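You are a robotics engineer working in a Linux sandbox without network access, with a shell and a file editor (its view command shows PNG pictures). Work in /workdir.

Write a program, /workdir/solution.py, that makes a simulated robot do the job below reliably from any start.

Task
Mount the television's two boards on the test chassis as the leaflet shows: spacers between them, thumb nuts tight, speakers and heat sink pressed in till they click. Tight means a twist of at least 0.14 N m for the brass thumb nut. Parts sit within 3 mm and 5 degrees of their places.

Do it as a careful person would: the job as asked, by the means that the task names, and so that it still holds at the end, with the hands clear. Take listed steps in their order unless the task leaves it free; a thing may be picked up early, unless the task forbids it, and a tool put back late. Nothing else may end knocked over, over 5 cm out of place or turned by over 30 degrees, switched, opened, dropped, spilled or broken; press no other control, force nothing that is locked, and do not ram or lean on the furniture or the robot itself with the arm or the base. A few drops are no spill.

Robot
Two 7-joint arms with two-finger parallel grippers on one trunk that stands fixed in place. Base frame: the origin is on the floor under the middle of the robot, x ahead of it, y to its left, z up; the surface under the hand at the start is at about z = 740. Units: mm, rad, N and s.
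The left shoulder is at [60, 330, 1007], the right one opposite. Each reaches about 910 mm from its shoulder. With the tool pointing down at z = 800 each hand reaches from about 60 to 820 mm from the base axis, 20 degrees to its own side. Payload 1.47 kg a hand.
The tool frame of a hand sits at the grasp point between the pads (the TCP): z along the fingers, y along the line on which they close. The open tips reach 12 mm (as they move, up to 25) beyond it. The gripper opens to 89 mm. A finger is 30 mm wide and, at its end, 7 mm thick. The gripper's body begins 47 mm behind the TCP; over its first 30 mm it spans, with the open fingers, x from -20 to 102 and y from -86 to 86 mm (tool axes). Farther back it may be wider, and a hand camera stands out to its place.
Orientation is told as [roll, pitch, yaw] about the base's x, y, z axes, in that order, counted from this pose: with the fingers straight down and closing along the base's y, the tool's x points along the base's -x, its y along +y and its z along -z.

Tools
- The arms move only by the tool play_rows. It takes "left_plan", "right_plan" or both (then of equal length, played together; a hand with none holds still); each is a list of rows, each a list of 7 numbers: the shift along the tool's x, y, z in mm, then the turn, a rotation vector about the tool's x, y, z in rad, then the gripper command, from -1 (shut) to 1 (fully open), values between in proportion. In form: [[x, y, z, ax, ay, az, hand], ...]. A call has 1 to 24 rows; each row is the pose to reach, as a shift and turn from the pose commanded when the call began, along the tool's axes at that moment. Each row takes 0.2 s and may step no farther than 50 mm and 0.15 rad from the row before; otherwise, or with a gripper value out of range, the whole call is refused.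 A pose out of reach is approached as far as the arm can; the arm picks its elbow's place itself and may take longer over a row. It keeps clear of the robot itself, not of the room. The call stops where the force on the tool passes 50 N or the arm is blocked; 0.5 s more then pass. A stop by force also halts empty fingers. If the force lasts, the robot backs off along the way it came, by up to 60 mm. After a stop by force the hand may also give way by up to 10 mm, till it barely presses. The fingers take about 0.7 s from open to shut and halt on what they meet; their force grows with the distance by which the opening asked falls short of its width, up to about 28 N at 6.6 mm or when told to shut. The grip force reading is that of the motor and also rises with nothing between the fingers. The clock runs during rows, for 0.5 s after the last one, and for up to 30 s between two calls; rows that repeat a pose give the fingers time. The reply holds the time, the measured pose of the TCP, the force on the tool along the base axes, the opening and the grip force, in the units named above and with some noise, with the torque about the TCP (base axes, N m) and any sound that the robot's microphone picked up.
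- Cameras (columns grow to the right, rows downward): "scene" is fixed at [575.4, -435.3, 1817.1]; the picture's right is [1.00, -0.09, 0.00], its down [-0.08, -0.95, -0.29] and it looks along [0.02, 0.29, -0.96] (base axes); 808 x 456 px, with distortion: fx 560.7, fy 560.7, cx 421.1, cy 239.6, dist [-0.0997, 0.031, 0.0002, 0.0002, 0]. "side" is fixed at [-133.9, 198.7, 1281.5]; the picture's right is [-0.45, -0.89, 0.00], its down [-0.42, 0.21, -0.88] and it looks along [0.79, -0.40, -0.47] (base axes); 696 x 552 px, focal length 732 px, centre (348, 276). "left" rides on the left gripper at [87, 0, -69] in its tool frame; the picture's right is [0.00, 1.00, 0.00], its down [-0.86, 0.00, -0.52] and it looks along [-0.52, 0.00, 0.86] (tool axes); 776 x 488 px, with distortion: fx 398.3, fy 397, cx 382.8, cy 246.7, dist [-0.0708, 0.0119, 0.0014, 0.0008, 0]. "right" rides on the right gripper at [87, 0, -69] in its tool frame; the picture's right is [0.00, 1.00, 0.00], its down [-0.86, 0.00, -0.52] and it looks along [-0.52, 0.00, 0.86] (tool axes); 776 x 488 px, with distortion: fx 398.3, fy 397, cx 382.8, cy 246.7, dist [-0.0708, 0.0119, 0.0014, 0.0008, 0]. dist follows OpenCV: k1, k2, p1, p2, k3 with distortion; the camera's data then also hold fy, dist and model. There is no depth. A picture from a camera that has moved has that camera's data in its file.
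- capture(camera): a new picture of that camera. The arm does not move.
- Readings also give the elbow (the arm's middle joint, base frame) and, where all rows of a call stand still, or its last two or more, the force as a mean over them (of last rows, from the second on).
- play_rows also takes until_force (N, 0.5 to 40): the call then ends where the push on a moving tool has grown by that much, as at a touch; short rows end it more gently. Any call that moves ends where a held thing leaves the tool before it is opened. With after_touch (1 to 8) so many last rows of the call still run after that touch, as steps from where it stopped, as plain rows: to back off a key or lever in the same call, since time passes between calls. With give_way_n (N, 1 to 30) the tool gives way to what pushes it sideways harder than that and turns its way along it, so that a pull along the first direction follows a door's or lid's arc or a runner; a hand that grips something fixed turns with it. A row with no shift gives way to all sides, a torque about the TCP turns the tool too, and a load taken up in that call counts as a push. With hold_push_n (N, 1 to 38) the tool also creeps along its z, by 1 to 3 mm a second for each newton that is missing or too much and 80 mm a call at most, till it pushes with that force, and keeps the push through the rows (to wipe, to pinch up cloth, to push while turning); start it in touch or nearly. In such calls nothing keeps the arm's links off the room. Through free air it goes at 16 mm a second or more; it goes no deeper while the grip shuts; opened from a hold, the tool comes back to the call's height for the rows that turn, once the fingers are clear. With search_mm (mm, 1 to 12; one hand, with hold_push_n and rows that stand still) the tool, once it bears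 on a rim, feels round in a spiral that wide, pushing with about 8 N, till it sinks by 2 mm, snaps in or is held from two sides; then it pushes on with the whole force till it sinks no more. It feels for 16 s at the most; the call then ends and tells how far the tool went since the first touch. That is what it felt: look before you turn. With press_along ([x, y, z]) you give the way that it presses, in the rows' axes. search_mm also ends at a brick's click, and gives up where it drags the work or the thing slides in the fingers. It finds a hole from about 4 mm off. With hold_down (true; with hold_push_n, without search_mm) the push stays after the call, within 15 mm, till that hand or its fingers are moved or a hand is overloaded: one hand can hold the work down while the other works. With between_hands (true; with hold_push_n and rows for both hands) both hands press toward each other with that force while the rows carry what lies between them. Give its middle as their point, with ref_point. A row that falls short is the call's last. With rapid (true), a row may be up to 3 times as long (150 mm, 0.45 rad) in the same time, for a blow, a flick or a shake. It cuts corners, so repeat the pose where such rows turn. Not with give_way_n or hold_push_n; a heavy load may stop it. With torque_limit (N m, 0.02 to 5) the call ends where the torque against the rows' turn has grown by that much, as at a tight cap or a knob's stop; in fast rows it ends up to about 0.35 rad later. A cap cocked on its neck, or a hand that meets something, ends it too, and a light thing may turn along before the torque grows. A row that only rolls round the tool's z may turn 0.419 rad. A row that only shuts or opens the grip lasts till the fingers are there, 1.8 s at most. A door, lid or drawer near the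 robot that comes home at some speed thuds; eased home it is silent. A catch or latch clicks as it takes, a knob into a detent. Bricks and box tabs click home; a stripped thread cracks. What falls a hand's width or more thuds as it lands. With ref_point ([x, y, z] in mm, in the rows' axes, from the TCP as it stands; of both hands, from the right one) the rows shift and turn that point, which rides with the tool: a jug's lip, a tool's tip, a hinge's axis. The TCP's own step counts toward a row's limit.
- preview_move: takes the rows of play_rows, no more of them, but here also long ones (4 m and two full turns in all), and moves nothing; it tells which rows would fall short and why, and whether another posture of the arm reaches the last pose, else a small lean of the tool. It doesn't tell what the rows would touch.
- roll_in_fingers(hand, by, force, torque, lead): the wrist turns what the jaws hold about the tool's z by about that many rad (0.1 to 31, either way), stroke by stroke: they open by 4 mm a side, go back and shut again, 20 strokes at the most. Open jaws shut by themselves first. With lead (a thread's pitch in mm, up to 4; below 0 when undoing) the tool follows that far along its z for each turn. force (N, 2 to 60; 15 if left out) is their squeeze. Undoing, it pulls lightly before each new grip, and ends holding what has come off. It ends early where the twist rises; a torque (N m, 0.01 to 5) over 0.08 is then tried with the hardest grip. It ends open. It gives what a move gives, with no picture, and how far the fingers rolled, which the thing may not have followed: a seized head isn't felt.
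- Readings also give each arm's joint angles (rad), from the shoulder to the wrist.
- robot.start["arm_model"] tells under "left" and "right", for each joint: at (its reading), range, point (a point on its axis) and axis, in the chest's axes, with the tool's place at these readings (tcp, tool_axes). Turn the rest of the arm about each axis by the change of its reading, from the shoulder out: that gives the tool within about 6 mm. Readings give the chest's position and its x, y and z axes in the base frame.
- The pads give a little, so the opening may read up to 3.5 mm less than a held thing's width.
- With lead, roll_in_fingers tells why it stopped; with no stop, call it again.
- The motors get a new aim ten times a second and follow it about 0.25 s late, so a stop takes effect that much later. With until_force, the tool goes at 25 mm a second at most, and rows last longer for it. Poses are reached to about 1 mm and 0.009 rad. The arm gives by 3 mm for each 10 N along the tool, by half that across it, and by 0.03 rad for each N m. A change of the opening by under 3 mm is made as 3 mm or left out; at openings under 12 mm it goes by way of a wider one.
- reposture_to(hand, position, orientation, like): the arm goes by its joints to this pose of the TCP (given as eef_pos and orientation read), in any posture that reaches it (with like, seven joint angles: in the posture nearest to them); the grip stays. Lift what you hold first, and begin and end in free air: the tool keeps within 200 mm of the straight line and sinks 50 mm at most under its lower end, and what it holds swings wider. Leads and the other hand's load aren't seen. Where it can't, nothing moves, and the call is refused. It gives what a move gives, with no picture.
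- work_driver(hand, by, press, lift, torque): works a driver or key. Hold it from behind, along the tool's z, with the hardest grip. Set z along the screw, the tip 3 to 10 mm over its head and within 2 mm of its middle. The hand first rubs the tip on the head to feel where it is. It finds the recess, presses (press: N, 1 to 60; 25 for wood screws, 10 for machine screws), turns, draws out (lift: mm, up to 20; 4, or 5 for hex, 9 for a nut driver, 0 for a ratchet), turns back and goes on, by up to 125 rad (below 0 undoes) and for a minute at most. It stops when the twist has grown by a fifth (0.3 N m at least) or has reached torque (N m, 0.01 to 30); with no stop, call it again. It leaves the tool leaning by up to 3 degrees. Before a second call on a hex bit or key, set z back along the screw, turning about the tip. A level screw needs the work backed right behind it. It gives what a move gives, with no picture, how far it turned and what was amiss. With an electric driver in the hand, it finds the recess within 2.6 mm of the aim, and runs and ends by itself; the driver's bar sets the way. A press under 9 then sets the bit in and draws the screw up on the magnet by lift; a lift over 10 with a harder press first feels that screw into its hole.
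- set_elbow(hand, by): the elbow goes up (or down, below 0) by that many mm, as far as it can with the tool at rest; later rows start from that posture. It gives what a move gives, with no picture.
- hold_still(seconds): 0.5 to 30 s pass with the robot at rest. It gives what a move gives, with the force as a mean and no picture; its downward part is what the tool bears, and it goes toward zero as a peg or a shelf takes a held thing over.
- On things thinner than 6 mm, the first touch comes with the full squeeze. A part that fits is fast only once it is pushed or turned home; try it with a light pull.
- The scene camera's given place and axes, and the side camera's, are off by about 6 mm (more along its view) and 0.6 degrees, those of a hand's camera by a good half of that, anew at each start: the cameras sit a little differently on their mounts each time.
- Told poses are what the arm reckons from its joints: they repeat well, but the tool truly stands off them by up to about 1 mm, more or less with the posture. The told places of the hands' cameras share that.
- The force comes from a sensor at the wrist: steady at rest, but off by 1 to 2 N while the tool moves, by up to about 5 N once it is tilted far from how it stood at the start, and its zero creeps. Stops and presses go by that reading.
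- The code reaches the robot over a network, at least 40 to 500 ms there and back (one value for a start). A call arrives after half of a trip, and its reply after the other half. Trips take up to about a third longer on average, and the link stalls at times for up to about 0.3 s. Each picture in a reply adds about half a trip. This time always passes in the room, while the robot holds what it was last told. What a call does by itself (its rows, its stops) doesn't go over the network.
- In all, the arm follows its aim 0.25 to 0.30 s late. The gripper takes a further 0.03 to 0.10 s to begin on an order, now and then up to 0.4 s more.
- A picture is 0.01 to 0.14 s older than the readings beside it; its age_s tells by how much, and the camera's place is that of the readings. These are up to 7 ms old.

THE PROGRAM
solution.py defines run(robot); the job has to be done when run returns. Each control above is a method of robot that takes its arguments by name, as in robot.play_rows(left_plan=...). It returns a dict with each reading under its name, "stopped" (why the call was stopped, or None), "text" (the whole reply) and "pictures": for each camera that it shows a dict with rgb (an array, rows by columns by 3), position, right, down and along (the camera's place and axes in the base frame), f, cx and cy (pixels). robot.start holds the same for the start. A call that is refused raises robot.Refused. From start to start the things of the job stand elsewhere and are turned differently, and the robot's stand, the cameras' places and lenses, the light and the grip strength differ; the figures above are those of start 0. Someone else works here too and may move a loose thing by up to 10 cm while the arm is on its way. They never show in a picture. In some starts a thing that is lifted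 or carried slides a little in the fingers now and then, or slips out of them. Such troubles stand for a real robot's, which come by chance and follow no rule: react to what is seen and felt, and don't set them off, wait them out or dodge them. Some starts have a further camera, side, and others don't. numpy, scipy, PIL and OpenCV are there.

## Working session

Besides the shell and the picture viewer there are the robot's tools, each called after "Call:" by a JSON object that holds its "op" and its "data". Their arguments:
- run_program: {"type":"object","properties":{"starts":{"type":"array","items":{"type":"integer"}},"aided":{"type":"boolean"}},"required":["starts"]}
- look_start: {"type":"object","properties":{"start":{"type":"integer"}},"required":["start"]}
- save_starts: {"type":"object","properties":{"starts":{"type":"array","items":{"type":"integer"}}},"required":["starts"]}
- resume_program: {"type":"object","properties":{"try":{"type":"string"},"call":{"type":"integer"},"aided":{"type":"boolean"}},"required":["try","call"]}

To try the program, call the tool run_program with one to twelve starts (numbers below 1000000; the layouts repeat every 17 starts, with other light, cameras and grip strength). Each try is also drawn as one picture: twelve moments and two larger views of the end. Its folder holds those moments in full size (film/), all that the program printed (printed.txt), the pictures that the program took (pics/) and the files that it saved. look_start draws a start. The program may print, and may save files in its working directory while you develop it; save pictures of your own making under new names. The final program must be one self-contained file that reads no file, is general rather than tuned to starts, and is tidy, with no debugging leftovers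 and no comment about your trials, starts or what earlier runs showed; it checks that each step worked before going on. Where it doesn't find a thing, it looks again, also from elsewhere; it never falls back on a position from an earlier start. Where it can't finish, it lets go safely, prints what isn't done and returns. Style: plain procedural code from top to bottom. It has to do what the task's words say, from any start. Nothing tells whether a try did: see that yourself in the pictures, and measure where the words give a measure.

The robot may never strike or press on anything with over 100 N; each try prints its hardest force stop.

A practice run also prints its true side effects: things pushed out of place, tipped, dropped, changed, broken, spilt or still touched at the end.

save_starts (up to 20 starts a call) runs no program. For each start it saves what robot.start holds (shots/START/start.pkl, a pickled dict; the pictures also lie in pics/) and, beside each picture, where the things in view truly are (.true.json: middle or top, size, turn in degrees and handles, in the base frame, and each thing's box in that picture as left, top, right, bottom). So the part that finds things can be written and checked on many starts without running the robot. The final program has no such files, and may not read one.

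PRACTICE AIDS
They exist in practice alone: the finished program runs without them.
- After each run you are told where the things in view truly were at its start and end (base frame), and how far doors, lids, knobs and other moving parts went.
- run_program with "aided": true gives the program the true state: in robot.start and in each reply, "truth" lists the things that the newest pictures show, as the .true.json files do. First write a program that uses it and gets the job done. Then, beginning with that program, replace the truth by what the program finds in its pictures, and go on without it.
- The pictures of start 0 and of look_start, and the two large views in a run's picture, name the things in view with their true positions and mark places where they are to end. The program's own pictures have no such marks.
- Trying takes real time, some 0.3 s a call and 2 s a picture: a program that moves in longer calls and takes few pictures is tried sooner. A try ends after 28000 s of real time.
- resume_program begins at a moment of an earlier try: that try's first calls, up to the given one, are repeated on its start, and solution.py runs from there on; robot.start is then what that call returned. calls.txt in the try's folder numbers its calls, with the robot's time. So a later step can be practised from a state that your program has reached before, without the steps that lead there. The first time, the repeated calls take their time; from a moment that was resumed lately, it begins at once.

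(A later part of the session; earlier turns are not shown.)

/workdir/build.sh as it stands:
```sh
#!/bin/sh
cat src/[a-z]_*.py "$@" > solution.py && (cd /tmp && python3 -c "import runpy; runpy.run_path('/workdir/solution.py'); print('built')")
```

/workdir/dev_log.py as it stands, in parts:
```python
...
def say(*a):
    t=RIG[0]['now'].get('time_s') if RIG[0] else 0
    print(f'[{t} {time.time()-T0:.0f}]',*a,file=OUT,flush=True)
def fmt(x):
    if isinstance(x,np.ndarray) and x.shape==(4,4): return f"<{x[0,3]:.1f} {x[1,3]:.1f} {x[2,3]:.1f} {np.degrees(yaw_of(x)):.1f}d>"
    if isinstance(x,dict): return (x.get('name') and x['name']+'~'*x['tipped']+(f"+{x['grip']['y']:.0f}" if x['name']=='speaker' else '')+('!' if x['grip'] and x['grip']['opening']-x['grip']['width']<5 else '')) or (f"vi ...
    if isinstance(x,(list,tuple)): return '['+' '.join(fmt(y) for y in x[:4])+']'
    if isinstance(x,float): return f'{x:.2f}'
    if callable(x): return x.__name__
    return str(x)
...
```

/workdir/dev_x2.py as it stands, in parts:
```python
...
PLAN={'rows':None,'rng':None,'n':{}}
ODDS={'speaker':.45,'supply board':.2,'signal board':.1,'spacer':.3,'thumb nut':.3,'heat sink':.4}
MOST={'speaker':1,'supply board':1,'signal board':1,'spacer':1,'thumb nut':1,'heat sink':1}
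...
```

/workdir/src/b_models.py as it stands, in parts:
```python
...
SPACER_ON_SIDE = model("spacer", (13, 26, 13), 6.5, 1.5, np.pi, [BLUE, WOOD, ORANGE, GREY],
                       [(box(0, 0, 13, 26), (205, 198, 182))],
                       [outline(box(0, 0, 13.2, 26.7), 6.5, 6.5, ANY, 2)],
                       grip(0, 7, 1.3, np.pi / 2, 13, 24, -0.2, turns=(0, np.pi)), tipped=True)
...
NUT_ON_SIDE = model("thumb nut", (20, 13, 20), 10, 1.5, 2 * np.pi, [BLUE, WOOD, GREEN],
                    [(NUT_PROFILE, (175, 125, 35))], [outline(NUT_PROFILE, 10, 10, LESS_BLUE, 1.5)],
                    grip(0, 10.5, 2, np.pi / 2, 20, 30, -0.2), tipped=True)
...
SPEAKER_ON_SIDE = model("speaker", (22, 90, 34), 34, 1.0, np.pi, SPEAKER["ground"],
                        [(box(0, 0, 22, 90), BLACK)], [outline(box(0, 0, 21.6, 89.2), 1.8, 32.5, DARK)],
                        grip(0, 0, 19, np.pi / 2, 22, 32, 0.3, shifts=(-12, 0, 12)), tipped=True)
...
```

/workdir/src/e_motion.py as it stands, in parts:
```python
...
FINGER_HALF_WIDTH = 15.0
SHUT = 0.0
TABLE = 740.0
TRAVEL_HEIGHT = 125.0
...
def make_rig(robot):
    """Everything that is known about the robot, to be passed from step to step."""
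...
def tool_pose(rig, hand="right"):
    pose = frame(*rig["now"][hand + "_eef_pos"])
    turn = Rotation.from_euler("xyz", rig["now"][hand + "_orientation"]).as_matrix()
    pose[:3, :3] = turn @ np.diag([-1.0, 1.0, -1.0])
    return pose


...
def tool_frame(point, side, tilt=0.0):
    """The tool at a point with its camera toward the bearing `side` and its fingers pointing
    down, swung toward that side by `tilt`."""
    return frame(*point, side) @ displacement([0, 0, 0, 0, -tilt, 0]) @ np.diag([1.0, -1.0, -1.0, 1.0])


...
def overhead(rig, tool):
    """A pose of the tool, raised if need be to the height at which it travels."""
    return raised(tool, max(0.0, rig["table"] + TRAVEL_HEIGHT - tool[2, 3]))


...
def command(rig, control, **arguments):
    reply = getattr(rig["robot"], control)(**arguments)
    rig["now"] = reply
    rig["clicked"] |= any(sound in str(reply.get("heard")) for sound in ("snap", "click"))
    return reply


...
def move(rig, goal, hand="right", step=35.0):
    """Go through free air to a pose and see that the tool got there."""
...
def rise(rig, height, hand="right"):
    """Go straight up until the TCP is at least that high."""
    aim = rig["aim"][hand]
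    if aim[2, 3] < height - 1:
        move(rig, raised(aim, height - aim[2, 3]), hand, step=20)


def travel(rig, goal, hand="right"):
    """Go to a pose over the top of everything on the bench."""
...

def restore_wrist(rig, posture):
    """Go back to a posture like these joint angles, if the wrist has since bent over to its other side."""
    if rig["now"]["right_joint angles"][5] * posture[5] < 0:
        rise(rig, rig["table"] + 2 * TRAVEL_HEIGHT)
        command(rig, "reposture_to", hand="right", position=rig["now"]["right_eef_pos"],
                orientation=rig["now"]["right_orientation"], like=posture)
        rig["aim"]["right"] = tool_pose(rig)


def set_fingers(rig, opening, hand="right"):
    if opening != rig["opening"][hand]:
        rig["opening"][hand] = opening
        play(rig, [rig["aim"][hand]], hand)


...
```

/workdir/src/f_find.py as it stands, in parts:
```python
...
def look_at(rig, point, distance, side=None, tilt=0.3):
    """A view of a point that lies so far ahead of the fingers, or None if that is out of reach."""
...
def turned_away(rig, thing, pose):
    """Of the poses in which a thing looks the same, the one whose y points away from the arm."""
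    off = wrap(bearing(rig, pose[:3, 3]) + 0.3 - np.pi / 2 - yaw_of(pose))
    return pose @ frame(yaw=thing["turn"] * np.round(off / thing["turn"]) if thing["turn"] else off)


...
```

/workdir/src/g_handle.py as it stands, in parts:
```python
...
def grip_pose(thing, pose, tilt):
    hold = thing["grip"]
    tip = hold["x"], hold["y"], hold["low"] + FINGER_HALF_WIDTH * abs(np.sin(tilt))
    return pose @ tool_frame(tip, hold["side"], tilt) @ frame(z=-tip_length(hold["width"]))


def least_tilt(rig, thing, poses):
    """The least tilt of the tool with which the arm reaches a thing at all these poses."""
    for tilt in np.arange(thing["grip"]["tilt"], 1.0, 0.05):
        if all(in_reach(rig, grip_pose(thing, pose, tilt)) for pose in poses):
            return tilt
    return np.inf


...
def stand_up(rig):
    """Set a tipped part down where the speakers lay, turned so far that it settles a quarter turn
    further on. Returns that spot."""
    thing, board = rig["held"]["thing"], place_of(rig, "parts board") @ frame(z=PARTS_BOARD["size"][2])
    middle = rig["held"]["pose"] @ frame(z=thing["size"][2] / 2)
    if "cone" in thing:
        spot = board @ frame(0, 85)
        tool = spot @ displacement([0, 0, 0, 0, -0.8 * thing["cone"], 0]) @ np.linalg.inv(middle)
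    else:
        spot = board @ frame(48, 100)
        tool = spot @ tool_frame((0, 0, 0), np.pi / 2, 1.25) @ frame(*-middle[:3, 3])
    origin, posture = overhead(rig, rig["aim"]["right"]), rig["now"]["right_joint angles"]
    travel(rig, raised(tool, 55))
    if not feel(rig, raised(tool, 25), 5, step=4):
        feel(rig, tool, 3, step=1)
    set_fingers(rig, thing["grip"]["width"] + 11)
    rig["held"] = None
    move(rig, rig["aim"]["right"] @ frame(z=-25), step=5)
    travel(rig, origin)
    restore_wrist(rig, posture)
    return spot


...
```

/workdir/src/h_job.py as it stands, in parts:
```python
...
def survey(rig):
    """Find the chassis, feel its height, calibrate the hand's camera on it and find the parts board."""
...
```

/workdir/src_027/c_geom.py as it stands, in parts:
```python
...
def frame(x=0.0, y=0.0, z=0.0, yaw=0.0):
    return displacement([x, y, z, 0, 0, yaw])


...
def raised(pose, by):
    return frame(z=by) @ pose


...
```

```bash
cd /workdir && for s in 69 64 63 57; do echo == $s; grep -m1 "measure view0" runs/029_start$s/trace.txt | cut -c1-120; grep "EXP" runs/029_start$s/trace.txt | cut -c1-230; done
```

```text
== 69
[7.7 15]   measure view0 chassis <678.0 8.0 740.0 -39.1d> -> <679.3 7.4 742.6 -39.2d>
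[59.7 66] EXP 0 <640.4 -112.2 740.5 -89.5d> -0.2 [1.052, 0.187, 1.436, 0.244] [2.079, 0.08, -1.15, -0.764] [1.054, 0.225, 1.436, 0.23] 
[81.1 87] EXP 1 <583.9 124.0 740.5 39.4d> -0.2 [0.878, -0.284, 1.328, -1.375] [2.096, 0.042, -1.103, 0.164] [0.878, -0.283, 1.332, -1.375] 
[99.2 103] EXP 2 <628.2 -95.4 740.5 -43.9d> -0.2 [1.124, 0.026, 1.391, -0.414] [2.08, 0.075, -1.129, -0.504] [1.121, 0.065, 1.395, -0.428] 
[122.8 126] EXP 3 <470.5 18.7 740.5 164.8d> -0.2 [2.131, 0.312, 0.654, 2.255] [2.093, 0.063, -1.115, -0.237] [2.129, 0.309, 0.658, 2.269] 
[142.0 143] EXP 4 <509.8 -2.3 740.5 -20.4d> -0.2 [1.559, -0.058, 1.201, -0.52] [2.091, 0.054, -1.11, -0.047] [1.555, -0.037, 1.204, -0.532] 
[158.3 158] EXP 5 <485.9 144.3 740.5 -75.8d> -0.2 [0.906, 0.208, 1.48, 0.478] [2.091, 0.066, -1.114, -0.11] [0.92, 0.262, 1.477, 0.456] 
[179.5 177] EXP 6 <636.4 61.8 740.5 39.6d> -0.2 [0.929, -0.201, 1.271, -1.524] [2.093, 0.051, -1.115, -0.131] [0.939, -0.178, 1.264, -1.536] 
[209.8 203] EXP 7 <539.7 122.6 740.5 117.9d> -0.2 [1.62, -0.278, 0.791, -2.681] [2.091, 0.052, -1.126, -0.267] [1.583, 0.85, 0.983, 2.958] 
[228.6 220] EXP 8 TROUBLE the right arm can't reach [518. 125. 813.] [2.122, 1.765, -1.344, 2.077, 3.058, 0.757, -1.372]
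[243.8 233] EXP 9 TROUBLE the right arm can't reach [410.  52. 865.] [2.103, 1.545, -1.777, 2.033, 1.459, 1.545, 3.056]
[269.8 253] EXP 10 TROUBLE the right arm can't reach [501. 109. 824.] [2.122, 1.78, -1.344, 2.077, 3.065, 0.763, -1.361]
[289.5 271] EXP 11 <465.9 183.3 740.5 -106.6d> -0.2 [0.962, 1.347, 1.752, 0.712] [2.089, 0.065, -1.122, -0.265] [1.47, 0.056, 0.819, -0.035] 
== 64
[6.8 13]   measure view0 chassis <688.0 20.0 740.0 -39.1d> -> <688.7 20.0 740.1 -40.0d>
[67.0 78] EXP 1 TROUBLE the right arm can't reach [512. 116. 865.] [0.941, 1.337, -1.323, 0.482, -1.761, -1.412, -0.316]
[68.9 81] EXP 2 TROUBLE row 1 steps farther than a row can; nothing moved [0.824, 1.367, -1.436, 0.358, -1.655, -1.452, 0.269]
[75.3 88] EXP 3 TROUBLE the right arm can't reach [549. -50. 883.] [0.469, 1.344, -1.508, -0.058, -1.574, -1.506, 2.321]
[79.3 91] EXP 4 TROUBLE the right arm can't reach [492. 192. 883.] [0.927, 1.349, -1.546, 0.475, -1.597, -1.475, 2.494]
[82.9 95] EXP 5 TROUBLE the right arm can't reach [468. 177. 883.] [1.044, 1.356, -1.564, 0.545, -1.583, -1.466, 2.651]
[86.2 98] EXP 6 TROUBLE the right arm can't reach [587.  80. 883.] [0.974, 1.36, -1.571, 0.492, -1.576, -1.466, 2.721]
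[89.5 101] EXP 7 TROUBLE the right arm can't reach [702. -10. 883.] [0.949, 1.36, -1.562, 0.545, -1.58, -1.461, 2.707]
[93.0 105] EXP 8 TROUBLE the right arm can't reach [484. 158. 883.] [1.061, 1.361, -1.583, 0.567, -1.574, -1.463, 2.773]
[99.5 112] EXP 9 TROUBLE the right arm can't reach [463. 152. 865.] [1.079, 1.344, -1.44, 0.532, -1.73, -1.602, 2.953]
[105.9 119] EXP 10 TROUBLE row 1 steps farther than a row can; nothing moved [0.831, 1.323, -1.293, 0.478, -1.801, -1.58, 0.37]
[117.2 130] EXP 11 TROUBLE the right arm can't reach [527.  76. 865.] [0.958, 1.363, -1.513, 0.532, -1.778, -1.595, 2.297]
== 63
[8.0 13]   measure view0 chassis <480.0 -160.0 740.0 -90.0d> -> <483.6 -159.6 742.1 -89.1d>
[59.8 64] EXP 0 <502.6 105.7 739.7 -52.5d> -0.2 [1.011, 0.171, 1.464, 0.037] [2.264, -0.258, -0.197, 1.913] [1.018, 0.171, 1.457, 0.04] 
[87.9 90] EXP 1 <361.1 -12.3 739.7 106.1d> -0.2 [2.513, -0.298, 0.569, -2.325] [2.114, -1.936, 0.805, 2.8] [2.512, -0.312, 0.569, -2.314] 
[107.8 106] EXP 2 <525.9 77.9 739.7 -33.7d> -0.2 [1.054, 0.356, 1.459, -0.419] [2.224, 0.628, -0.19, 1.101] [1.044, 0.34, 1.464, -0.415] 
[134.8 131] EXP 3 <390.8 -81.6 739.7 157.5d> -0.2 [2.599, 0.098, 0.546, 2.468] [2.131, -1.993, 0.927, 2.756] [2.527, -0.946, 0.852, -3.06] 
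[158.0 149] EXP 4 <461.8 -125.3 739.7 -28.5d> -0.2 [2.047, 0.122, 1.047, -0.661] [2.265, 0.204, -0.194, 1.485] [2.046, 0.12, 1.047, -0.658] 
[185.8 172] EXP 5 <461.4 75.2 739.7 144.0d> -0.2 [2.002, 0.799, 0.806, 2.442] [2.264, 0.257, -0.195, 1.442] [2.044, -0.368, 0.644, -3.056] 
[207.4 190] EXP 6 <491.5 5.4 739.7 -72.2d> -0.2 [1.562, -0.082, 1.227, 0.384] [2.126, -1.995, 0.932, 2.752] [1.574, -0.045, 1.216, 0.36] 
[242.7 218] EXP 7 <515.9 -168.0 739.7 123.0d> -0.2 [2.388, 0.091, 0.527, 2.81] [2.176, -0.929, -0.194, 2.538] [1.883, -1.81, -1.342, -1.248] [-0.267, -0.183, 0.552, 2.199, 0.195, 0.916, 2.754]
[264.5 236] EXP 8 <476.8 53.5 739.7 -6.5d> -0.2 [1.506, -0.489, 1.283, -0.386] [2.143, -2.066, 1.096, 2.67] [2.538, -0.017, 0.503, 0.009] 
[284.1 253] EXP 9 <408.8 65.7 739.7 24.2d> -0.2 [1.813, -0.29, 1.054, -0.887] [2.122, -1.974, 0.895, 2.759] [2.531, -0.127, 0.517, 0.094] 
[299.8 267] EXP 10 <388.9 -46.1 739.7 -47.4d> -0.2 [2.07, 0.096, 1.073, -0.103] [2.084, -1.813, 0.487, 2.923] [2.485, -0.789, 0.686, 0.572] 
[326.3 290] EXP 11 <521.7 0.2 739.7 146.2d> -0.2 [1.962, -1.211, 1.141, -2.806] [2.224, -2.491, 1.653, 2.281] [2.417, -1.347, 1.292, 0.883] 
== 57
[7.3 14]   measure view0 chassis <716.0 -50.0 740.0 -39.1d> -> <716.4 -49.3 738.4 -40.0d>
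[55.8 64] EXP 0 <781.8 -63.3 740.8 -110.3d> 0.35 [0.799, -0.007, 1.028, 0.791] [1.984, -0.14, -1.016, -0.122] [0.775, 0.026, 1.04, 0.771] 
[79.6 88] EXP 1 <628.0 -112.4 740.8 158.2d> -0.2 [1.775, 0.429, 0.834, 1.977] [2.004, -0.024, -0.97, -0.948] [1.782, 0.433, 0.827, 1.976] 
[98.2 103] EXP 2 <531.0 9.1 740.8 -89.0d> -0.2 [1.414, 0.122, 1.264, 0.51] [2.0, -0.093, -0.977, -0.571] [1.422, 0.166, 1.258, 0.482] 
[118.8 123] EXP 3 <682.1 16.2 740.8 -128.1d> 0.1 [0.784, 0.152, 1.297, 1.127] [1.988, -0.126, -1.011, -0.278] [0.738, 0.194, 1.326, 1.122] 
[135.5 138] EXP 4 <483.4 -13.8 740.8 -44.9d> -0.2 [1.644, 0.045, 1.208, -0.162] [1.995, -0.089, -0.988, -0.592] [1.649, 0.082, 1.206, -0.194] 
[151.0 153] EXP 5 <488.7 21.8 740.8 -84.7d> -0.2 [1.538, 0.267, 1.236, 0.396] [2.005, -0.035, -0.97, -0.915] [1.543, 0.312, 1.243, 0.363] 
[164.5 166] EXP 6 <730.2 -70.6 740.8 -60.4d> 0.1 [0.86, 0.295, 1.213, -0.264] [2.002, 0.009, -0.97, -1.164] [0.873, 0.358, 1.211, -0.281] 
[177.3 178] EXP 7 <690.0 40.9 740.8 -34.6d> 0.15 [0.812, 0.316, 1.185, -0.559] [2.005, 0.007, -0.967, -1.107] [0.806, 0.38, 1.197, -0.585] 
[191.3 192] EXP 8 <583.5 -28.0 740.8 -78.2d> -0.2 [1.178, 0.415, 1.424, 0.091] [1.957, 2.972, 0.735, -2.81] [1.34, 0.506, 0.939, -0.265] 
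[205.6 207] EXP 9 <718.2 -4.8 740.8 -7.6d> 0.25 [0.806, 0.447, 1.208, -1.178] [1.957, 2.964, 0.735, -2.786] [1.347, 0.522, 0.935, -0.272] 
[221.8 224] EXP 10 <511.7 -23.8 740.8 -85.1d> -0.2 [1.578, 0.483, 1.286, 0.175] [1.962, 2.971, 0.744, -2.67] [1.337, 0.621, 0.963, -0.323] 
[242.5 242] EXP 11 <629.7 -124.2 740.8 45.4d> -0.2 [1.721, 0.106, 0.866, -2.011] [2.007, 0.04, -0.969, -1.384] [1.361, 0.312, 0.883, -0.171] 
```

```bash
cd /workdir && python3 - <<'EOF'
def sub(path, old, new):
    s = open(path).read()
    assert s.count(old) == 1, (path, old, s.count(old))
    open(path, "w").write(s.replace(old, new))
e,g = "src/e_motion.py","src/g_handle.py"
s=open(e).read(); i,j=s.index("def restore_wrist"),s.index("def set_fingers")
open(e,"w").write(s[:i]+'''def swing_to(rig, goal, posture):
    """Go by the joints to a pose high over the bench, in the posture nearest to these joint angles."""
    angles = Rotation.from_matrix(goal[:3, :3] @ FINGERS_DOWN).as_euler("xyz")
    command(rig, "reposture_to", hand="right", position=goal[:3, 3].tolist(), orientation=angles.tolist(), like=posture)
    rig["aim"]["right"] = tool_pose(rig)


'''+s[j:])
sub(e,'''turn @ np.diag([-1.0, 1.0, -1.0])''','''turn @ FINGERS_DOWN''')
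sub(e,'''SHUT = 0.0
''','''FINGERS_DOWN = np.diag([-1.0, 1.0, -1.0])
SHUT = 0.0
''')
sub(g,'''    origin, posture = overhead(rig, rig["aim"]["right"]), rig["now"]["right_joint angles"]
    travel(rig, raised(tool, 55))
''','''    above = spot @ tool_frame((0, -30, 170), np.pi / 2, 0.5)
    travel(rig, above)
    posture = rig["now"]["right_joint angles"]
    swing_to(rig, raised(tool, 150), posture)
    travel(rig, raised(tool, 55))
''')
sub(g,'''    travel(rig, origin)
    restore_wrist(rig, posture)
''','''    rise(rig, above[2, 3])
    swing_to(rig, above, posture)
''')
EOF
cat > dev_x3.py <<'EOF'

def _run(robot):
    global feel
    rig=make_rig(robot); survey(rig)
    rng=np.random.default_rng(int(np.asarray(robot.start['pictures']['right']['rgb']).sum()))
    thing,board=rig['bases']['parts board']; rig['bases']['parts board']=thing,raised(board,30); J=lambda: rig['now']['right_joint angles']
    js=[]
    def feel(rig,goal,force,step): move(rig,goal); js.append(J()); return False
    for k in range(12):
        p=rig['chassis home']@frame(rng.uniform(-280,80),rng.uniform(-130,50),0,rng.uniform(-3,3))
        thing=[SPACER_ON_SIDE,NUT_ON_SIDE,dict(SPEAKER_ON_SIDE,cone=rng.choice([-1,1]))][k%3]
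        p=turned_away(rig,thing,p); tilt=least_tilt(rig,thing,[p])
        if tilt==np.inf: continue
        try:
            look_at(rig,p[:3,3],150)
            travel(rig,overhead(rig,grip_pose(thing,p,tilt))); j0=J()
            rig['held']=dict(thing=thing,pose=np.linalg.inv(grip_pose(thing,p,tilt))@p)
            stand_up(rig)
            say('EXP',k,fmt(p),round(tilt,2),j0[4:],js[-1],J())
        except (Trouble,robot.Refused) as e:
            say('EXP',k,'TROUBLE',e,J()); rig['held']=None
EOF
./build.sh dev_log.py dev_x3.py
```

```text
built
```

Call:
{"op": "run_program", "data": {"starts": [69,64,63,66], "aided": true}}

```text
start 69: the program ran to its end; ended at 302 s after 162 calls; force stops 0; side effects: none; picture: runs/030_start69/film.png
truly, at the start (base frame, mm): steel test chassis middle [676.0, 6.0, 771.0], turned -39.0 degrees; orange television supply board middle [794.0, -325.0, 771.0], turned -43.0 degrees; green television signal board middle [893.0, -218.0, 770.0], turned -43.0 degrees; white nylon spacer middle [402.0, 146.0, 761.0], turned -47.0 degrees; white nylon spacer middle [463.0, 90.0, 761.0], turned 153.0 degrees; white nylon spacer middle [365.0, 112.0, 761.0], turned -47.0 degrees; white nylon spacer middle [427.0, 44.0, 761.0], turned -47.0 degrees; brass thumb nut middle [396.0, 78.0, 754.0], turned -47.0 degrees; brass thumb nut middle [326.0, 76.0, 754.0], turned -47.0 degrees; brass thumb nut middle [357.0, 42.0, 754.0], turned -47.0 degrees; brass thumb nut middle [389.0, 8.0, 754.0], turned -47.0 degrees; finned heat sink middle [433.0, 112.0, 756.0], turned -47.0 degrees; black oblong speaker middle [469.0, 194.0, 759.0], turned -47.0 degrees; black oblong speaker middle [517.0, 142.0, 759.0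], turned -47.0 degrees; red t-shirt middle [638.0, 340.0, 772.0], its own corners (two of the hem, then the upper outer ends) [[579.0, 392.0, 741.0], [636.0, 347.0, 741.0], [603.0, 235.0, 741.0], [654.0, 433.0, 741.0]], the middle of its top edge [681.0, 265.0, 745.0], 20% lying open; pegged parts board middle [433.0, 112.0, 748.0], turned -47.0 degrees
truly, at the end (base frame, mm): steel test chassis middle [676.0, 6.0, 771.0], turned -39.0 degrees; orange television supply board middle [794.0, -325.0, 771.0], turned -43.0 degrees; green television signal board middle [893.0, -218.0, 770.0], turned -43.0 degrees; white nylon spacer middle [402.0, 146.0, 761.0], turned -47.0 degrees; white nylon spacer middle [463.0, 90.0, 761.0], turned 153.0 degrees; white nylon spacer middle [365.0, 112.0, 761.0], turned -47.0 degrees; white nylon spacer middle [427.0, 44.0, 761.0], turned -47.0 degrees; brass thumb nut middle [396.0, 78.0, 754.0], turned -47.0 degrees; brass thumb nut middle [326.0, 76.0, 754.0], turned -47.0 degrees; brass thumb nut middle [357.0, 42.0, 754.0], turned -47.0 degrees; brass thumb nut middle [389.0, 8.0, 754.0], turned -47.0 degrees; finned heat sink middle [433.0, 112.0, 756.0], turned -47.0 degrees; black oblong speaker middle [457.0, 198.0, 759.0], turned -50.0 degrees; black oblong speaker middle [522.0, 137.0, 759.0], turned -41.0 degrees; pegged parts board middle [433.0, 112.0, 748.0], turned -47.0 degrees; red t-shirt middle [638.0, 340.0, 772.0], its own corners (two of the hem, then the upper outer ends) [[579.0, 392.0, 741.0], [636.0, 347.0, 741.0], [603.0, 235.0, 741.0], [654.0, 433.0, 741.0]], the middle of its top edge [681.0, 265.0, 745.0], 20% lying open
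truly, parts that move: door turns from 0 (shut) to 100 (open) degrees: 0 at the start, 0 to 0 on the way, 0 at the end
table 740.48 cpu 7 views 17 real 316 Fri Dec 25 17:04:44 2026

start 64: the program ran to its end; ended at 296 s after 173 calls; force stops 0; side effects: none; picture: runs/030_start64/film.png
truly, at the start (base frame, mm): steel test chassis middle [691.0, 21.0, 771.0], turned -40.0 degrees; orange television supply board middle [825.0, -303.0, 771.0], turned -39.0 degrees; green television signal board middle [916.0, -189.0, 770.0], turned -39.0 degrees; white nylon spacer middle [452.0, 199.0, 761.0], turned -45.0 degrees; white nylon spacer middle [536.0, 132.0, 761.0], turned 67.0 degrees; white nylon spacer middle [416.0, 163.0, 761.0], turned -45.0 degrees; white nylon spacer middle [482.0, 98.0, 761.0], turned -45.0 degrees; brass thumb nut middle [449.0, 131.0, 754.0], turned -45.0 degrees; brass thumb nut middle [379.0, 126.0, 754.0], turned -45.0 degrees; brass thumb nut middle [412.0, 93.0, 754.0], turned -45.0 degrees; brass thumb nut middle [455.0, 47.0, 754.0], turned -67.0 degrees; finned heat sink middle [484.0, 166.0, 756.0], turned -45.0 degrees; black oblong speaker middle [518.0, 249.0, 759.0], turned -45.0 degrees; black oblong speaker middle [567.0, 199.0, 759.0], turned -45.0 degrees; pegged parts board middle [484.0, 166.0, 748.0], turned -45.0 degrees; red t-shirt middle [673.0, 375.0, 772.0], its own corners (two of the hem, then the upper outer ends) [[614.0, 428.0, 741.0], [671.0, 383.0, 741.0], [639.0, 271.0, 741.0], [689.0, 468.0, 741.0]], the middle of its top edge [717.0, 300.0, 745.0], 20% lying open
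truly, at the end (base frame, mm): steel test chassis middle [691.0, 21.0, 771.0], turned -40.0 degrees; orange television supply board middle [825.0, -303.0, 771.0], turned -39.0 degrees; green television signal board middle [916.0, -189.0, 770.0], turned -39.0 degrees; white nylon spacer middle [452.0, 198.0, 761.0], turned -45.0 degrees; white nylon spacer middle [536.0, 131.0, 761.0], turned 67.0 degrees; white nylon spacer middle [416.0, 163.0, 761.0], turned -45.0 degrees; white nylon spacer middle [481.0, 97.0, 761.0], turned -45.0 degrees; brass thumb nut middle [449.0, 131.0, 754.0], turned -45.0 degrees; brass thumb nut middle [379.0, 126.0, 754.0], turned -45.0 degrees; brass thumb nut middle [411.0, 93.0, 754.0], turned -45.0 degrees; brass thumb nut middle [454.0, 47.0, 754.0], turned -67.0 degrees; finned heat sink middle [484.0, 166.0, 756.0], turned -45.0 degrees; black oblong speaker middle [504.0, 249.0, 759.0], turned -47.0 degrees; black oblong speaker middle [566.0, 180.0, 759.0], turned -45.0 degrees; pegged parts board middle [484.0, 166.0, 748.0], turned -45.0 degrees; red t-shirt middle [673.0, 375.0, 772.0], its own corners (two of the hem, then the upper outer ends) [[614.0, 428.0, 741.0], [671.0, 383.0, 741.0], [639.0, 271.0, 741.0], [689.0, 468.0, 741.0]], the middle of its top edge [717.0, 300.0, 745.0], 20% lying open
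truly, parts that move: door turns from 0 (shut) to 100 (open) degrees: 0 at the start, 0 to 0 on the way, 0 at the end
table 739.58 cpu 8 views 17 real 317 Fri Dec 25 17:04:45 2026

start 63: the program ran to its end; ended at 300 s after 158 calls; force stops 0; side effects: none; picture: runs/030_start63/film.png
truly, at the start (base frame, mm): steel test chassis middle [482.0, -163.0, 771.0], turned -90.0 degrees; orange television supply board middle [362.0, -495.0, 771.0], turned -91.0 degrees; green television signal board middle [508.0, -497.0, 770.0], turned -91.0 degrees; white nylon spacer middle [460.0, 123.0, 761.0], turned -91.0 degrees; white nylon spacer middle [458.0, 31.0, 761.0], turned -91.0 degrees; white nylon spacer middle [410.0, 124.0, 761.0], turned -91.0 degrees; white nylon spacer middle [408.0, 32.0, 761.0], turned -91.0 degrees; brass thumb nut middle [409.0, 78.0, 754.0], turned -91.0 degrees; brass thumb nut middle [357.0, 125.0, 754.0], turned -91.0 degrees; brass thumb nut middle [356.0, 79.0, 754.0], turned -91.0 degrees; brass thumb nut middle [374.0, 15.0, 754.0], turned -70.0 degrees; finned heat sink middle [459.0, 77.0, 756.0], turned -91.0 degrees; black oblong speaker middle [542.0, 110.0, 759.0], turned -91.0 degrees; black oblong speaker middle [540.0, 40.0, 759.0], turned -91.0 degrees; pegged parts board middle [459.0, 77.0, 748.0], turned -91.0 degrees; red t-shirt middle [741.0, 89.0, 772.0], its own corners (two of the hem, then the upper outer ends) [[737.0, 168.0, 741.0], [745.0, 96.0, 741.0], [643.0, 40.0, 741.0], [818.0, 144.0, 741.0]], the middle of its top edge [719.0, 6.0, 745.0], 20% lying open
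truly, at the end (base frame, mm): steel test chassis middle [482.0, -163.0, 771.0], turned -90.0 degrees; orange television supply board middle [362.0, -495.0, 771.0], turned -91.0 degrees; green television signal board middle [508.0, -497.0, 770.0], turned -91.0 degrees; white nylon spacer middle [460.0, 123.0, 761.0], turned -91.0 degrees; white nylon spacer middle [458.0, 31.0, 761.0], turned -91.0 degrees; white nylon spacer middle [410.0, 124.0, 761.0], turned -91.0 degrees; white nylon spacer middle [408.0, 32.0, 761.0], turned -91.0 degrees; brass thumb nut middle [409.0, 78.0, 754.0], turned -91.0 degrees; brass thumb nut middle [357.0, 125.0, 754.0], turned -91.0 degrees; brass thumb nut middle [356.0, 79.0, 754.0], turned -91.0 degrees; brass thumb nut middle [373.0, 15.0, 754.0], turned -70.0 degrees; finned heat sink middle [459.0, 77.0, 756.0], turned -91.0 degrees; black oblong speaker middle [542.0, 110.0, 759.0], turned -91.0 degrees; black oblong speaker middle [537.0, 31.0, 759.0], turned -90.0 degrees; pegged parts board middle [459.0, 77.0, 748.0], turned -91.0 degrees; red t-shirt middle [741.0, 89.0, 772.0], its own corners (two of the hem, then the upper outer ends) [[737.0, 168.0, 741.0], [745.0, 96.0, 741.0], [643.0, 40.0, 741.0], [818.0, 144.0, 741.0]], the middle of its top edge [719.0, 6.0, 745.0], 20% lying open
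table 739.68 cpu 7 views 18 real 312 Fri Dec 25 17:04:44 2026

start 66: the program ran to its end; ended at 302 s after 181 calls; force stops 0; side effects: none; picture: runs/030_start66/film.png
truly, at the start (base frame, mm): steel test chassis middle [691.0, -149.0, 771.0], turned -47.0 degrees; orange television supply board middle [843.0, -429.0, 771.0], turned -42.0 degrees; green television signal board middle [940.0, -320.0, 770.0], turned -42.0 degrees; white nylon spacer middle [456.0, 52.0, 761.0], turned -48.0 degrees; white nylon spacer middle [508.0, -25.0, 761.0], turned -82.0 degrees; white nylon spacer middle [419.0, 19.0, 761.0], turned -48.0 degrees; white nylon spacer middle [480.0, -50.0, 761.0], turned -48.0 degrees; brass thumb nut middle [449.0, -15.0, 754.0], turned -48.0 degrees; brass thumb nut middle [379.0, -16.0, 754.0], turned -48.0 degrees; brass thumb nut middle [410.0, -50.0, 754.0], turned -48.0 degrees; brass thumb nut middle [443.0, -105.0, 754.0], turned -79.0 degrees; finned heat sink middle [487.0, 18.0, 756.0], turned -48.0 degrees; black oblong speaker middle [525.0, 99.0, 759.0], turned -48.0 degrees; black oblong speaker middle [571.0, 46.0, 759.0], turned -48.0 degrees; pegged parts board middle [487.0, 18.0, 748.0], turned -48.0 degrees; red t-shirt middle [673.0, 234.0, 772.0], its own corners (two of the hem, then the upper outer ends) [[614.0, 286.0, 741.0], [671.0, 241.0, 741.0], [639.0, 129.0, 741.0], [689.0, 327.0, 741.0]], the middle of its top edge [717.0, 158.0, 745.0], 20% lying open
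truly, at the end (base frame, mm): steel test chassis middle [691.0, -149.0, 771.0], turned -47.0 degrees; orange television supply board middle [843.0, -429.0, 771.0], turned -42.0 degrees; green television signal board middle [940.0, -320.0, 770.0], turned -42.0 degrees; white nylon spacer middle [455.0, 51.0, 761.0], turned -49.0 degrees; white nylon spacer middle [505.0, -30.0, 754.0], turned -41.0 degrees; white nylon spacer middle [418.0, 18.0, 761.0], turned -49.0 degrees; white nylon spacer middle [478.0, -52.0, 761.0], turned -48.0 degrees; brass thumb nut middle [448.0, -17.0, 754.0], turned -49.0 degrees; brass thumb nut middle [378.0, -17.0, 754.0], turned -49.0 degrees; brass thumb nut middle [408.0, -52.0, 754.0], turned -49.0 degrees; brass thumb nut middle [441.0, -106.0, 754.0], turned -79.0 degrees; finned heat sink middle [485.0, 16.0, 756.0], turned -49.0 degrees; black oblong speaker middle [504.0, 102.0, 759.0], turned -44.0 degrees; black oblong speaker middle [572.0, 36.0, 759.0], turned -46.0 degrees; pegged parts board middle [485.0, 16.0, 748.0], turned -49.0 degrees; door middle [293.0, 646.0, 999.0], turned to 0.0 degrees (shut 0.0, open 100.0)
truly, parts that move: door turns from 0 (shut) to 100 (open) degrees: 0 at the start, 0 to 0 on the way, 0 at the end
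table 740.48 cpu 7 views 18 real 328 Fri Dec 25 17:04:45 2026
```

```bash
cd /workdir && for s in 69 64 63 66; do echo == $s;  grep "EXP\|cmd" runs/030_start$s/trace.txt | grep -v "until_force" | cut -c1-250 | head -16; done
```

```text
== 69
[73.0 82] EXP 0 <641.2 -112.2 740.5 -89.0d> -0.2 [0.18, 1.44, 0.241] [0.229, 1.173, 0.714, 2.018, 0.038, -1.134, -0.696] [0.726, 0.307, 0.061, 1.904, -0.072, 0.428, 0.079]
[100.1 107] EXP 1 <713.3 -21.9 740.5 82.5d> -0.2 [-0.447, 1.03, -2.311] [0.204, 1.185, 0.745, 2.012, 0.035, -1.115, -0.723] [0.648, 0.309, 0.141, 1.902, -0.108, 0.433, 0.101]
[121.2 131] EXP 2 <463.3 121.7 740.5 -103.1d> 0.3 [-0.326, 0.826, 1.374] [0.127, 0.867, 0.635, 1.655, 0.618, 0.646, -0.586] [0.689, 0.276, 0.183, 1.95, -0.222, 0.428, 0.267]
[142.7 150] EXP 3 <437.6 130.2 740.5 5.2d> -0.2 [-0.335, 1.297, -0.555] [0.223, 1.175, 0.716, 2.018, 0.035, -1.129, -0.696] [0.576, 0.314, 0.222, 1.901, -0.169, 0.435, 0.141]
[165.7 172] EXP 4 <546.1 -27.3 740.5 13.9d> -0.2 [-0.361, 1.122, -0.965] [0.204, 1.185, 0.745, 2.014, 0.038, -1.122, -0.728] [0.56, 0.316, 0.236, 1.901, -0.178, 0.436, 0.145]
[186.8 193] EXP 6 <538.7 121.8 740.5 -61.6d> -0.1 [-0.108, 1.384, 0.302] [0.241, 1.169, 0.698, 2.009, 0.033, -1.129, -0.677] [0.545, 0.319, 0.253, 1.899, -0.188, 0.435, 0.154]
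[212.8 220] EXP 7 <431.5 116.3 740.5 -156.8d> -0.2 [0.202, 0.836, 1.834] [0.206, 1.189, 0.747, 2.011, 0.04, -1.127, -0.73] [0.506, 0.321, 0.295, 1.897, -0.22, 0.443, 0.178]
[232.0 246] EXP 8 <488.8 192.7 740.5 -28.3d> 0.3 [-0.244, 0.651, -0.07] [1.309, 0.878, -0.262, 1.436, -0.799, 0.991, 0.756] [0.607, 0.283, 0.271, 1.943, -0.286, 0.442, 0.316]
[256.9 271] EXP 9 <587.4 -85.9 740.5 -132.3d> -0.2 [0.176, 1.117, 1.011] [0.22, 1.18, 0.721, 2.018, 0.031, -1.131, -0.698] [0.522, 0.321, 0.279, 1.895, -0.213, 0.442, 0.175]
[277.3 290] EXP 10 <531.3 98.9 740.5 -62.0d> -0.2 [-0.124, 1.546, 0.283] [0.209, 1.182, 0.742, 2.014, 0.044, -1.124, -0.724] [0.522, 0.319, 0.278, 1.897, -0.204, 0.438, 0.164]
[302.1 316] EXP 11 <732.8 -44.8 740.5 -113.1d> 0.3 [-0.145, 0.972, 0.948] [1.307, 0.876, -0.262, 1.436, -0.799, 0.986, 0.757] [0.648, 0.279, 0.227, 1.946, -0.257, 0.436, 0.293]
== 64
[70.6 79] EXP 1 <551.7 -30.6 739.6 119.5d> -0.2 [-0.26, 0.63, -2.923] [0.309, 1.269, 0.74, 1.693, 0.061, -0.916, -0.763] [0.791, 0.555, 0.002, 1.529, -0.005, 0.559, 0.01]
[93.6 105] EXP 2 <654.4 83.1 739.6 10.9d> 0.3 [0.052, 1.148, -1.257] [0.319, 1.093, 0.534, 1.19, 0.499, 0.82, -0.442] [0.873, 0.51, -0.01, 1.602, -0.052, 0.536, 0.115]
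[115.3 127] EXP 3 <510.9 14.6 739.6 -51.4d> -0.2 [0.016, 1.283, -0.024] [0.309, 1.269, 0.726, 1.7, 0.047, -0.922, -0.744] [0.771, 0.557, 0.023, 1.525, -0.019, 0.562, 0.014]
[139.5 148] EXP 4 <501.0 16.2 739.6 77.2d> -0.2 [-0.316, 0.761, -1.96] [0.298, 1.276, 0.752, 1.695, 0.058, -0.915, -0.768] [0.841, 0.555, -0.063, 1.532, 0.056, 0.557, -0.028]
[157.8 168] EXP 5 <622.0 107.5 739.6 -52.8d> 0.3 [0.112, 0.709, -0.054] [1.422, 1.244, -0.677, 0.972, -0.248, 0.997, 0.393] [0.956, 0.51, -0.11, 1.604, 0.019, 0.529, 0.072]
[177.9 188] EXP 6 <741.7 9.0 739.6 -73.2d> 0.25 [0.14, 1.042, 0.134] [0.311, 1.278, 0.731, 1.689, 0.047, -0.922, -0.754] [0.843, 0.557, -0.065, 1.524, 0.058, 0.564, -0.035]
[203.9 215] EXP 7 <638.8 -61.1 739.6 164.0d> -0.2 [0.539, 0.925, 1.902] [0.307, 1.267, 0.74, 1.695, 0.068, -0.915, -0.768] [0.777, 0.555, 0.016, 1.527, -0.016, 0.56, 0.01]
[227.0 247] EXP 8 <550.6 72.4 739.6 -87.9d> 0.3 [-0.11, 0.668, 0.794] [1.34, 1.203, -0.506, 0.949, -0.431, 1.037, 0.457] [0.843, 0.513, 0.028, 1.595, -0.106, 0.539, 0.154]
[248.5 268] EXP 9 <506.2 93.0 739.6 -100.3d> -0.2 [0.187, 1.283, 0.796] [0.298, 1.285, 0.756, 1.698, 0.059, -0.927, -0.782] [0.724, 0.555, 0.082, 1.529, -0.082, 0.557, 0.056]
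[272.3 290] EXP 10 <659.1 52.8 739.6 -130.7d> 0.15 [0.073, 1.276, 1.278] [0.314, 1.286, 0.738, 1.669, 0.058, -0.911, -0.766] [0.7, 0.555, 0.112, 1.534, -0.106, 0.553, 0.07]
[296.1 317] EXP 11 <678.4 -92.1 739.6 37.8d> 0.3 [-0.063, 1.372, -1.892] [0.29, 1.105, 0.585, 1.199, 0.438, 0.803, -0.412] [0.782, 0.511, 0.099, 1.6, -0.154, 0.534, 0.183]
== 63
[65.9 76] EXP 0 <502.3 105.8 739.7 -52.4d> -0.2 [0.178, 1.461, 0.035] [2.021, 1.593, -1.372, 2.15, -0.824, -0.209, 2.494] [1.276, 0.232, -0.574, 1.998, -0.365, 0.607, 1.016]
[99.0 110] EXP 1 <351.5 92.6 739.7 137.6d> -0.2 [0.01, 0.553, -2.995] [2.023, 1.555, -1.286, 2.213, -0.319, -0.204, 1.998] [1.616, 0.312, -0.942, 2.018, -0.157, 0.564, 0.869]
[109.2 121] EXP 2 TROUBLE it found no way there; nothing moved [1.723, 0.457, -1.005, 1.908, 0.01, 0.625, 0.843]
[131.3 141] EXP 3 <469.7 56.1 739.7 -50.3d> -0.2 [0.382, 1.325, -0.171] [2.023, 1.543, -1.152, 2.217, 0.321, -0.209, 1.419] [1.775, 0.412, -1.126, 2.009, 0.056, 0.572, 0.728]
[151.9 160] EXP 4 <372.7 -127.9 739.7 -45.0d> -0.2 [0.182, 1.028, -0.344] [1.998, 1.538, -1.075, 2.147, 0.806, -0.199, 0.951] [1.923, 0.63, -1.33, 1.993, 0.461, 0.627, 0.449]
[173.4 180] EXP 5 <491.4 5.4 739.7 -72.1d> 0.3 [0.562, 0.534, 0.0] [0.962, 0.548, -0.365, 2.018, 1.969, 0.546, -0.944] [1.908, 0.691, -1.276, 1.883, 0.459, 0.689, 0.543]
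[195.3 201] EXP 6 <516.1 -167.9 739.7 -56.9d> -0.2 [-0.532, 1.239, 0.154] [1.395, 0.712, -0.545, 2.066, -1.941, 0.745, 2.875] [2.852, -0.459, -1.957, 1.932, -1.058, 0.927, 1.428]
[229.5 246] EXP 7 <485.2 -138.5 739.7 147.5d> -0.2 [-1.271, 1.248, -2.948] [1.388, 0.703, -0.548, 2.065, -1.941, 0.737, 2.864] [2.791, -0.541, -1.857, 1.925, -1.134, 0.993, 1.457]
[236.4 254] EXP 8 TROUBLE it found no way there; nothing moved [3.0, -0.586, -1.948, 1.817, -1.141, 1.063, 1.506]
[260.0 274] EXP 9 <407.0 81.0 739.7 -112.2d> -0.2 [-0.593, 1.141, 1.585] [1.395, 0.709, -0.546, 2.07, -1.936, 0.745, 2.869] [2.819, -0.492, -1.908, 1.934, -1.096, 0.951, 1.445]
[293.3 304] EXP 10 <439.1 67.4 739.7 126.3d> -0.2 [-1.293, 1.203, -2.166] [1.398, 0.709, -0.559, 2.066, -1.941, 0.735, 2.871] [2.786, -0.546, -1.85, 1.927, -1.141, 0.997, 1.459]
[299.7 312] EXP 11 TROUBLE it found no way there; nothing moved [2.995, -0.586, -1.944, 1.819, -1.141, 1.061, 1.508]
== 66
[58.0 69]       cmd play_rows {} [581.8, 38.7, 798.6] [-1.2, -1.8, 13.3] 45.5 []
[58.9 70]       cmd play_rows {} [581.8, 37.6, 797.0] [-0.9, -2.6, 25.0] 45.5 []
[59.7 72]       cmd play_rows {} [581.7, 38.0, 796.8] [-0.2, -4.3, 35.2] 45.5 []
[60.8 73]       cmd play_rows {} [581.4, 38.1, 797.3] [0.1, -4.4, 46.8] 45.5 []
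[60.8 73] EXP 0 TROUBLE the right arm can't reach [581.  38. 791.] [0.188, 0.991, 0.405, 2.107, -0.19, -1.068, -0.333]
[76.5 90]       cmd play_rows {} [580.7, 38.1, 799.3] [-1.1, -1.1, 6.6] 45.5 []
[77.3 92]       cmd play_rows {} [580.3, 37.8, 799.1] [-1.2, -0.7, 12.2] 45.5 []
[78.2 93]       cmd play_rows {} [580.3, 37.6, 799.1] [-0.9, 0.2, 16.6] 45.5 []
[79.2 95]       cmd play_rows {} [580.3, 37.9, 798.6] [-1.0, -1.2, 17.0] 31.6 []
[88.1 105] EXP 1 <512.0 58.4 740.5 -16.7d> -0.2 [-0.049, 1.323, -0.515] [-0.227, 1.288, 0.934, 2.136, -0.106, -1.018, -0.956] [0.717, 0.25, -0.119, 1.977, 0.213, 0.428, -0.297]
[110.9 131] EXP 2 <674.9 -82.2 740.5 11.0d> 0.3 [0.25, 1.079, -1.597] [1.353, 0.778, -0.51, 1.717, -0.764, 0.731, 0.728] [0.737, 0.19, -0.051, 2.065, 0.075, 0.389, -0.106]
[129.8 149] EXP 3 <563.8 -1.1 740.5 -38.5d> -0.2 [-0.019, 1.368, -0.3] [-0.223, 1.299, 0.915, 2.138, -0.138, -1.03, -0.939] [0.59, 0.246, 0.014, 1.986, 0.147, 0.415, -0.244]
[151.0 167] EXP 4 <538.4 -110.2 740.5 2.5d> -0.2 [-0.215, 1.037, -0.97] [-0.209, 1.281, 0.908, 2.131, -0.126, -1.03, -0.93] [0.56, 0.248, 0.045, 1.981, 0.122, 0.422, -0.229]
[173.0 190] EXP 5 <521.9 -105.5 740.5 -105.9d> 0.3 [-0.394, 0.572, 1.114] [1.072, 0.721, -0.148, 1.681, -1.03, 0.892, 0.85] [0.468, 0.194, 0.222, 2.066, -0.044, 0.387, -0.021]
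[192.7 213] EXP 6 <600.9 -65.8 740.5 -27.5d> -0.2 [-0.215, 1.325, -0.497] [-0.215, 1.288, 0.904, 2.136, -0.134, -1.031, -0.923] [0.353, 0.253, 0.26, 1.986, 0.021, 0.41, -0.162]
[217.4 244] EXP 7 <699.5 -144.3 740.5 -175.4d> -0.2 [0.353, 1.136, 1.529] [-0.218, 1.295, 0.92, 2.129, -0.129, -1.03, -0.941] [0.363, 0.255, 0.251, 1.984, 0.01, 0.414, -0.147]
```

```bash
cd /workdir && sed -i 's/^SEED=0/SEED=1/' dev_x2.py && sed -i "s/'heat sink':.4}/'heat sink':.15}/" dev_x2.py && ./build.sh dev_log.py dev_x2.py
```

```text
built
```

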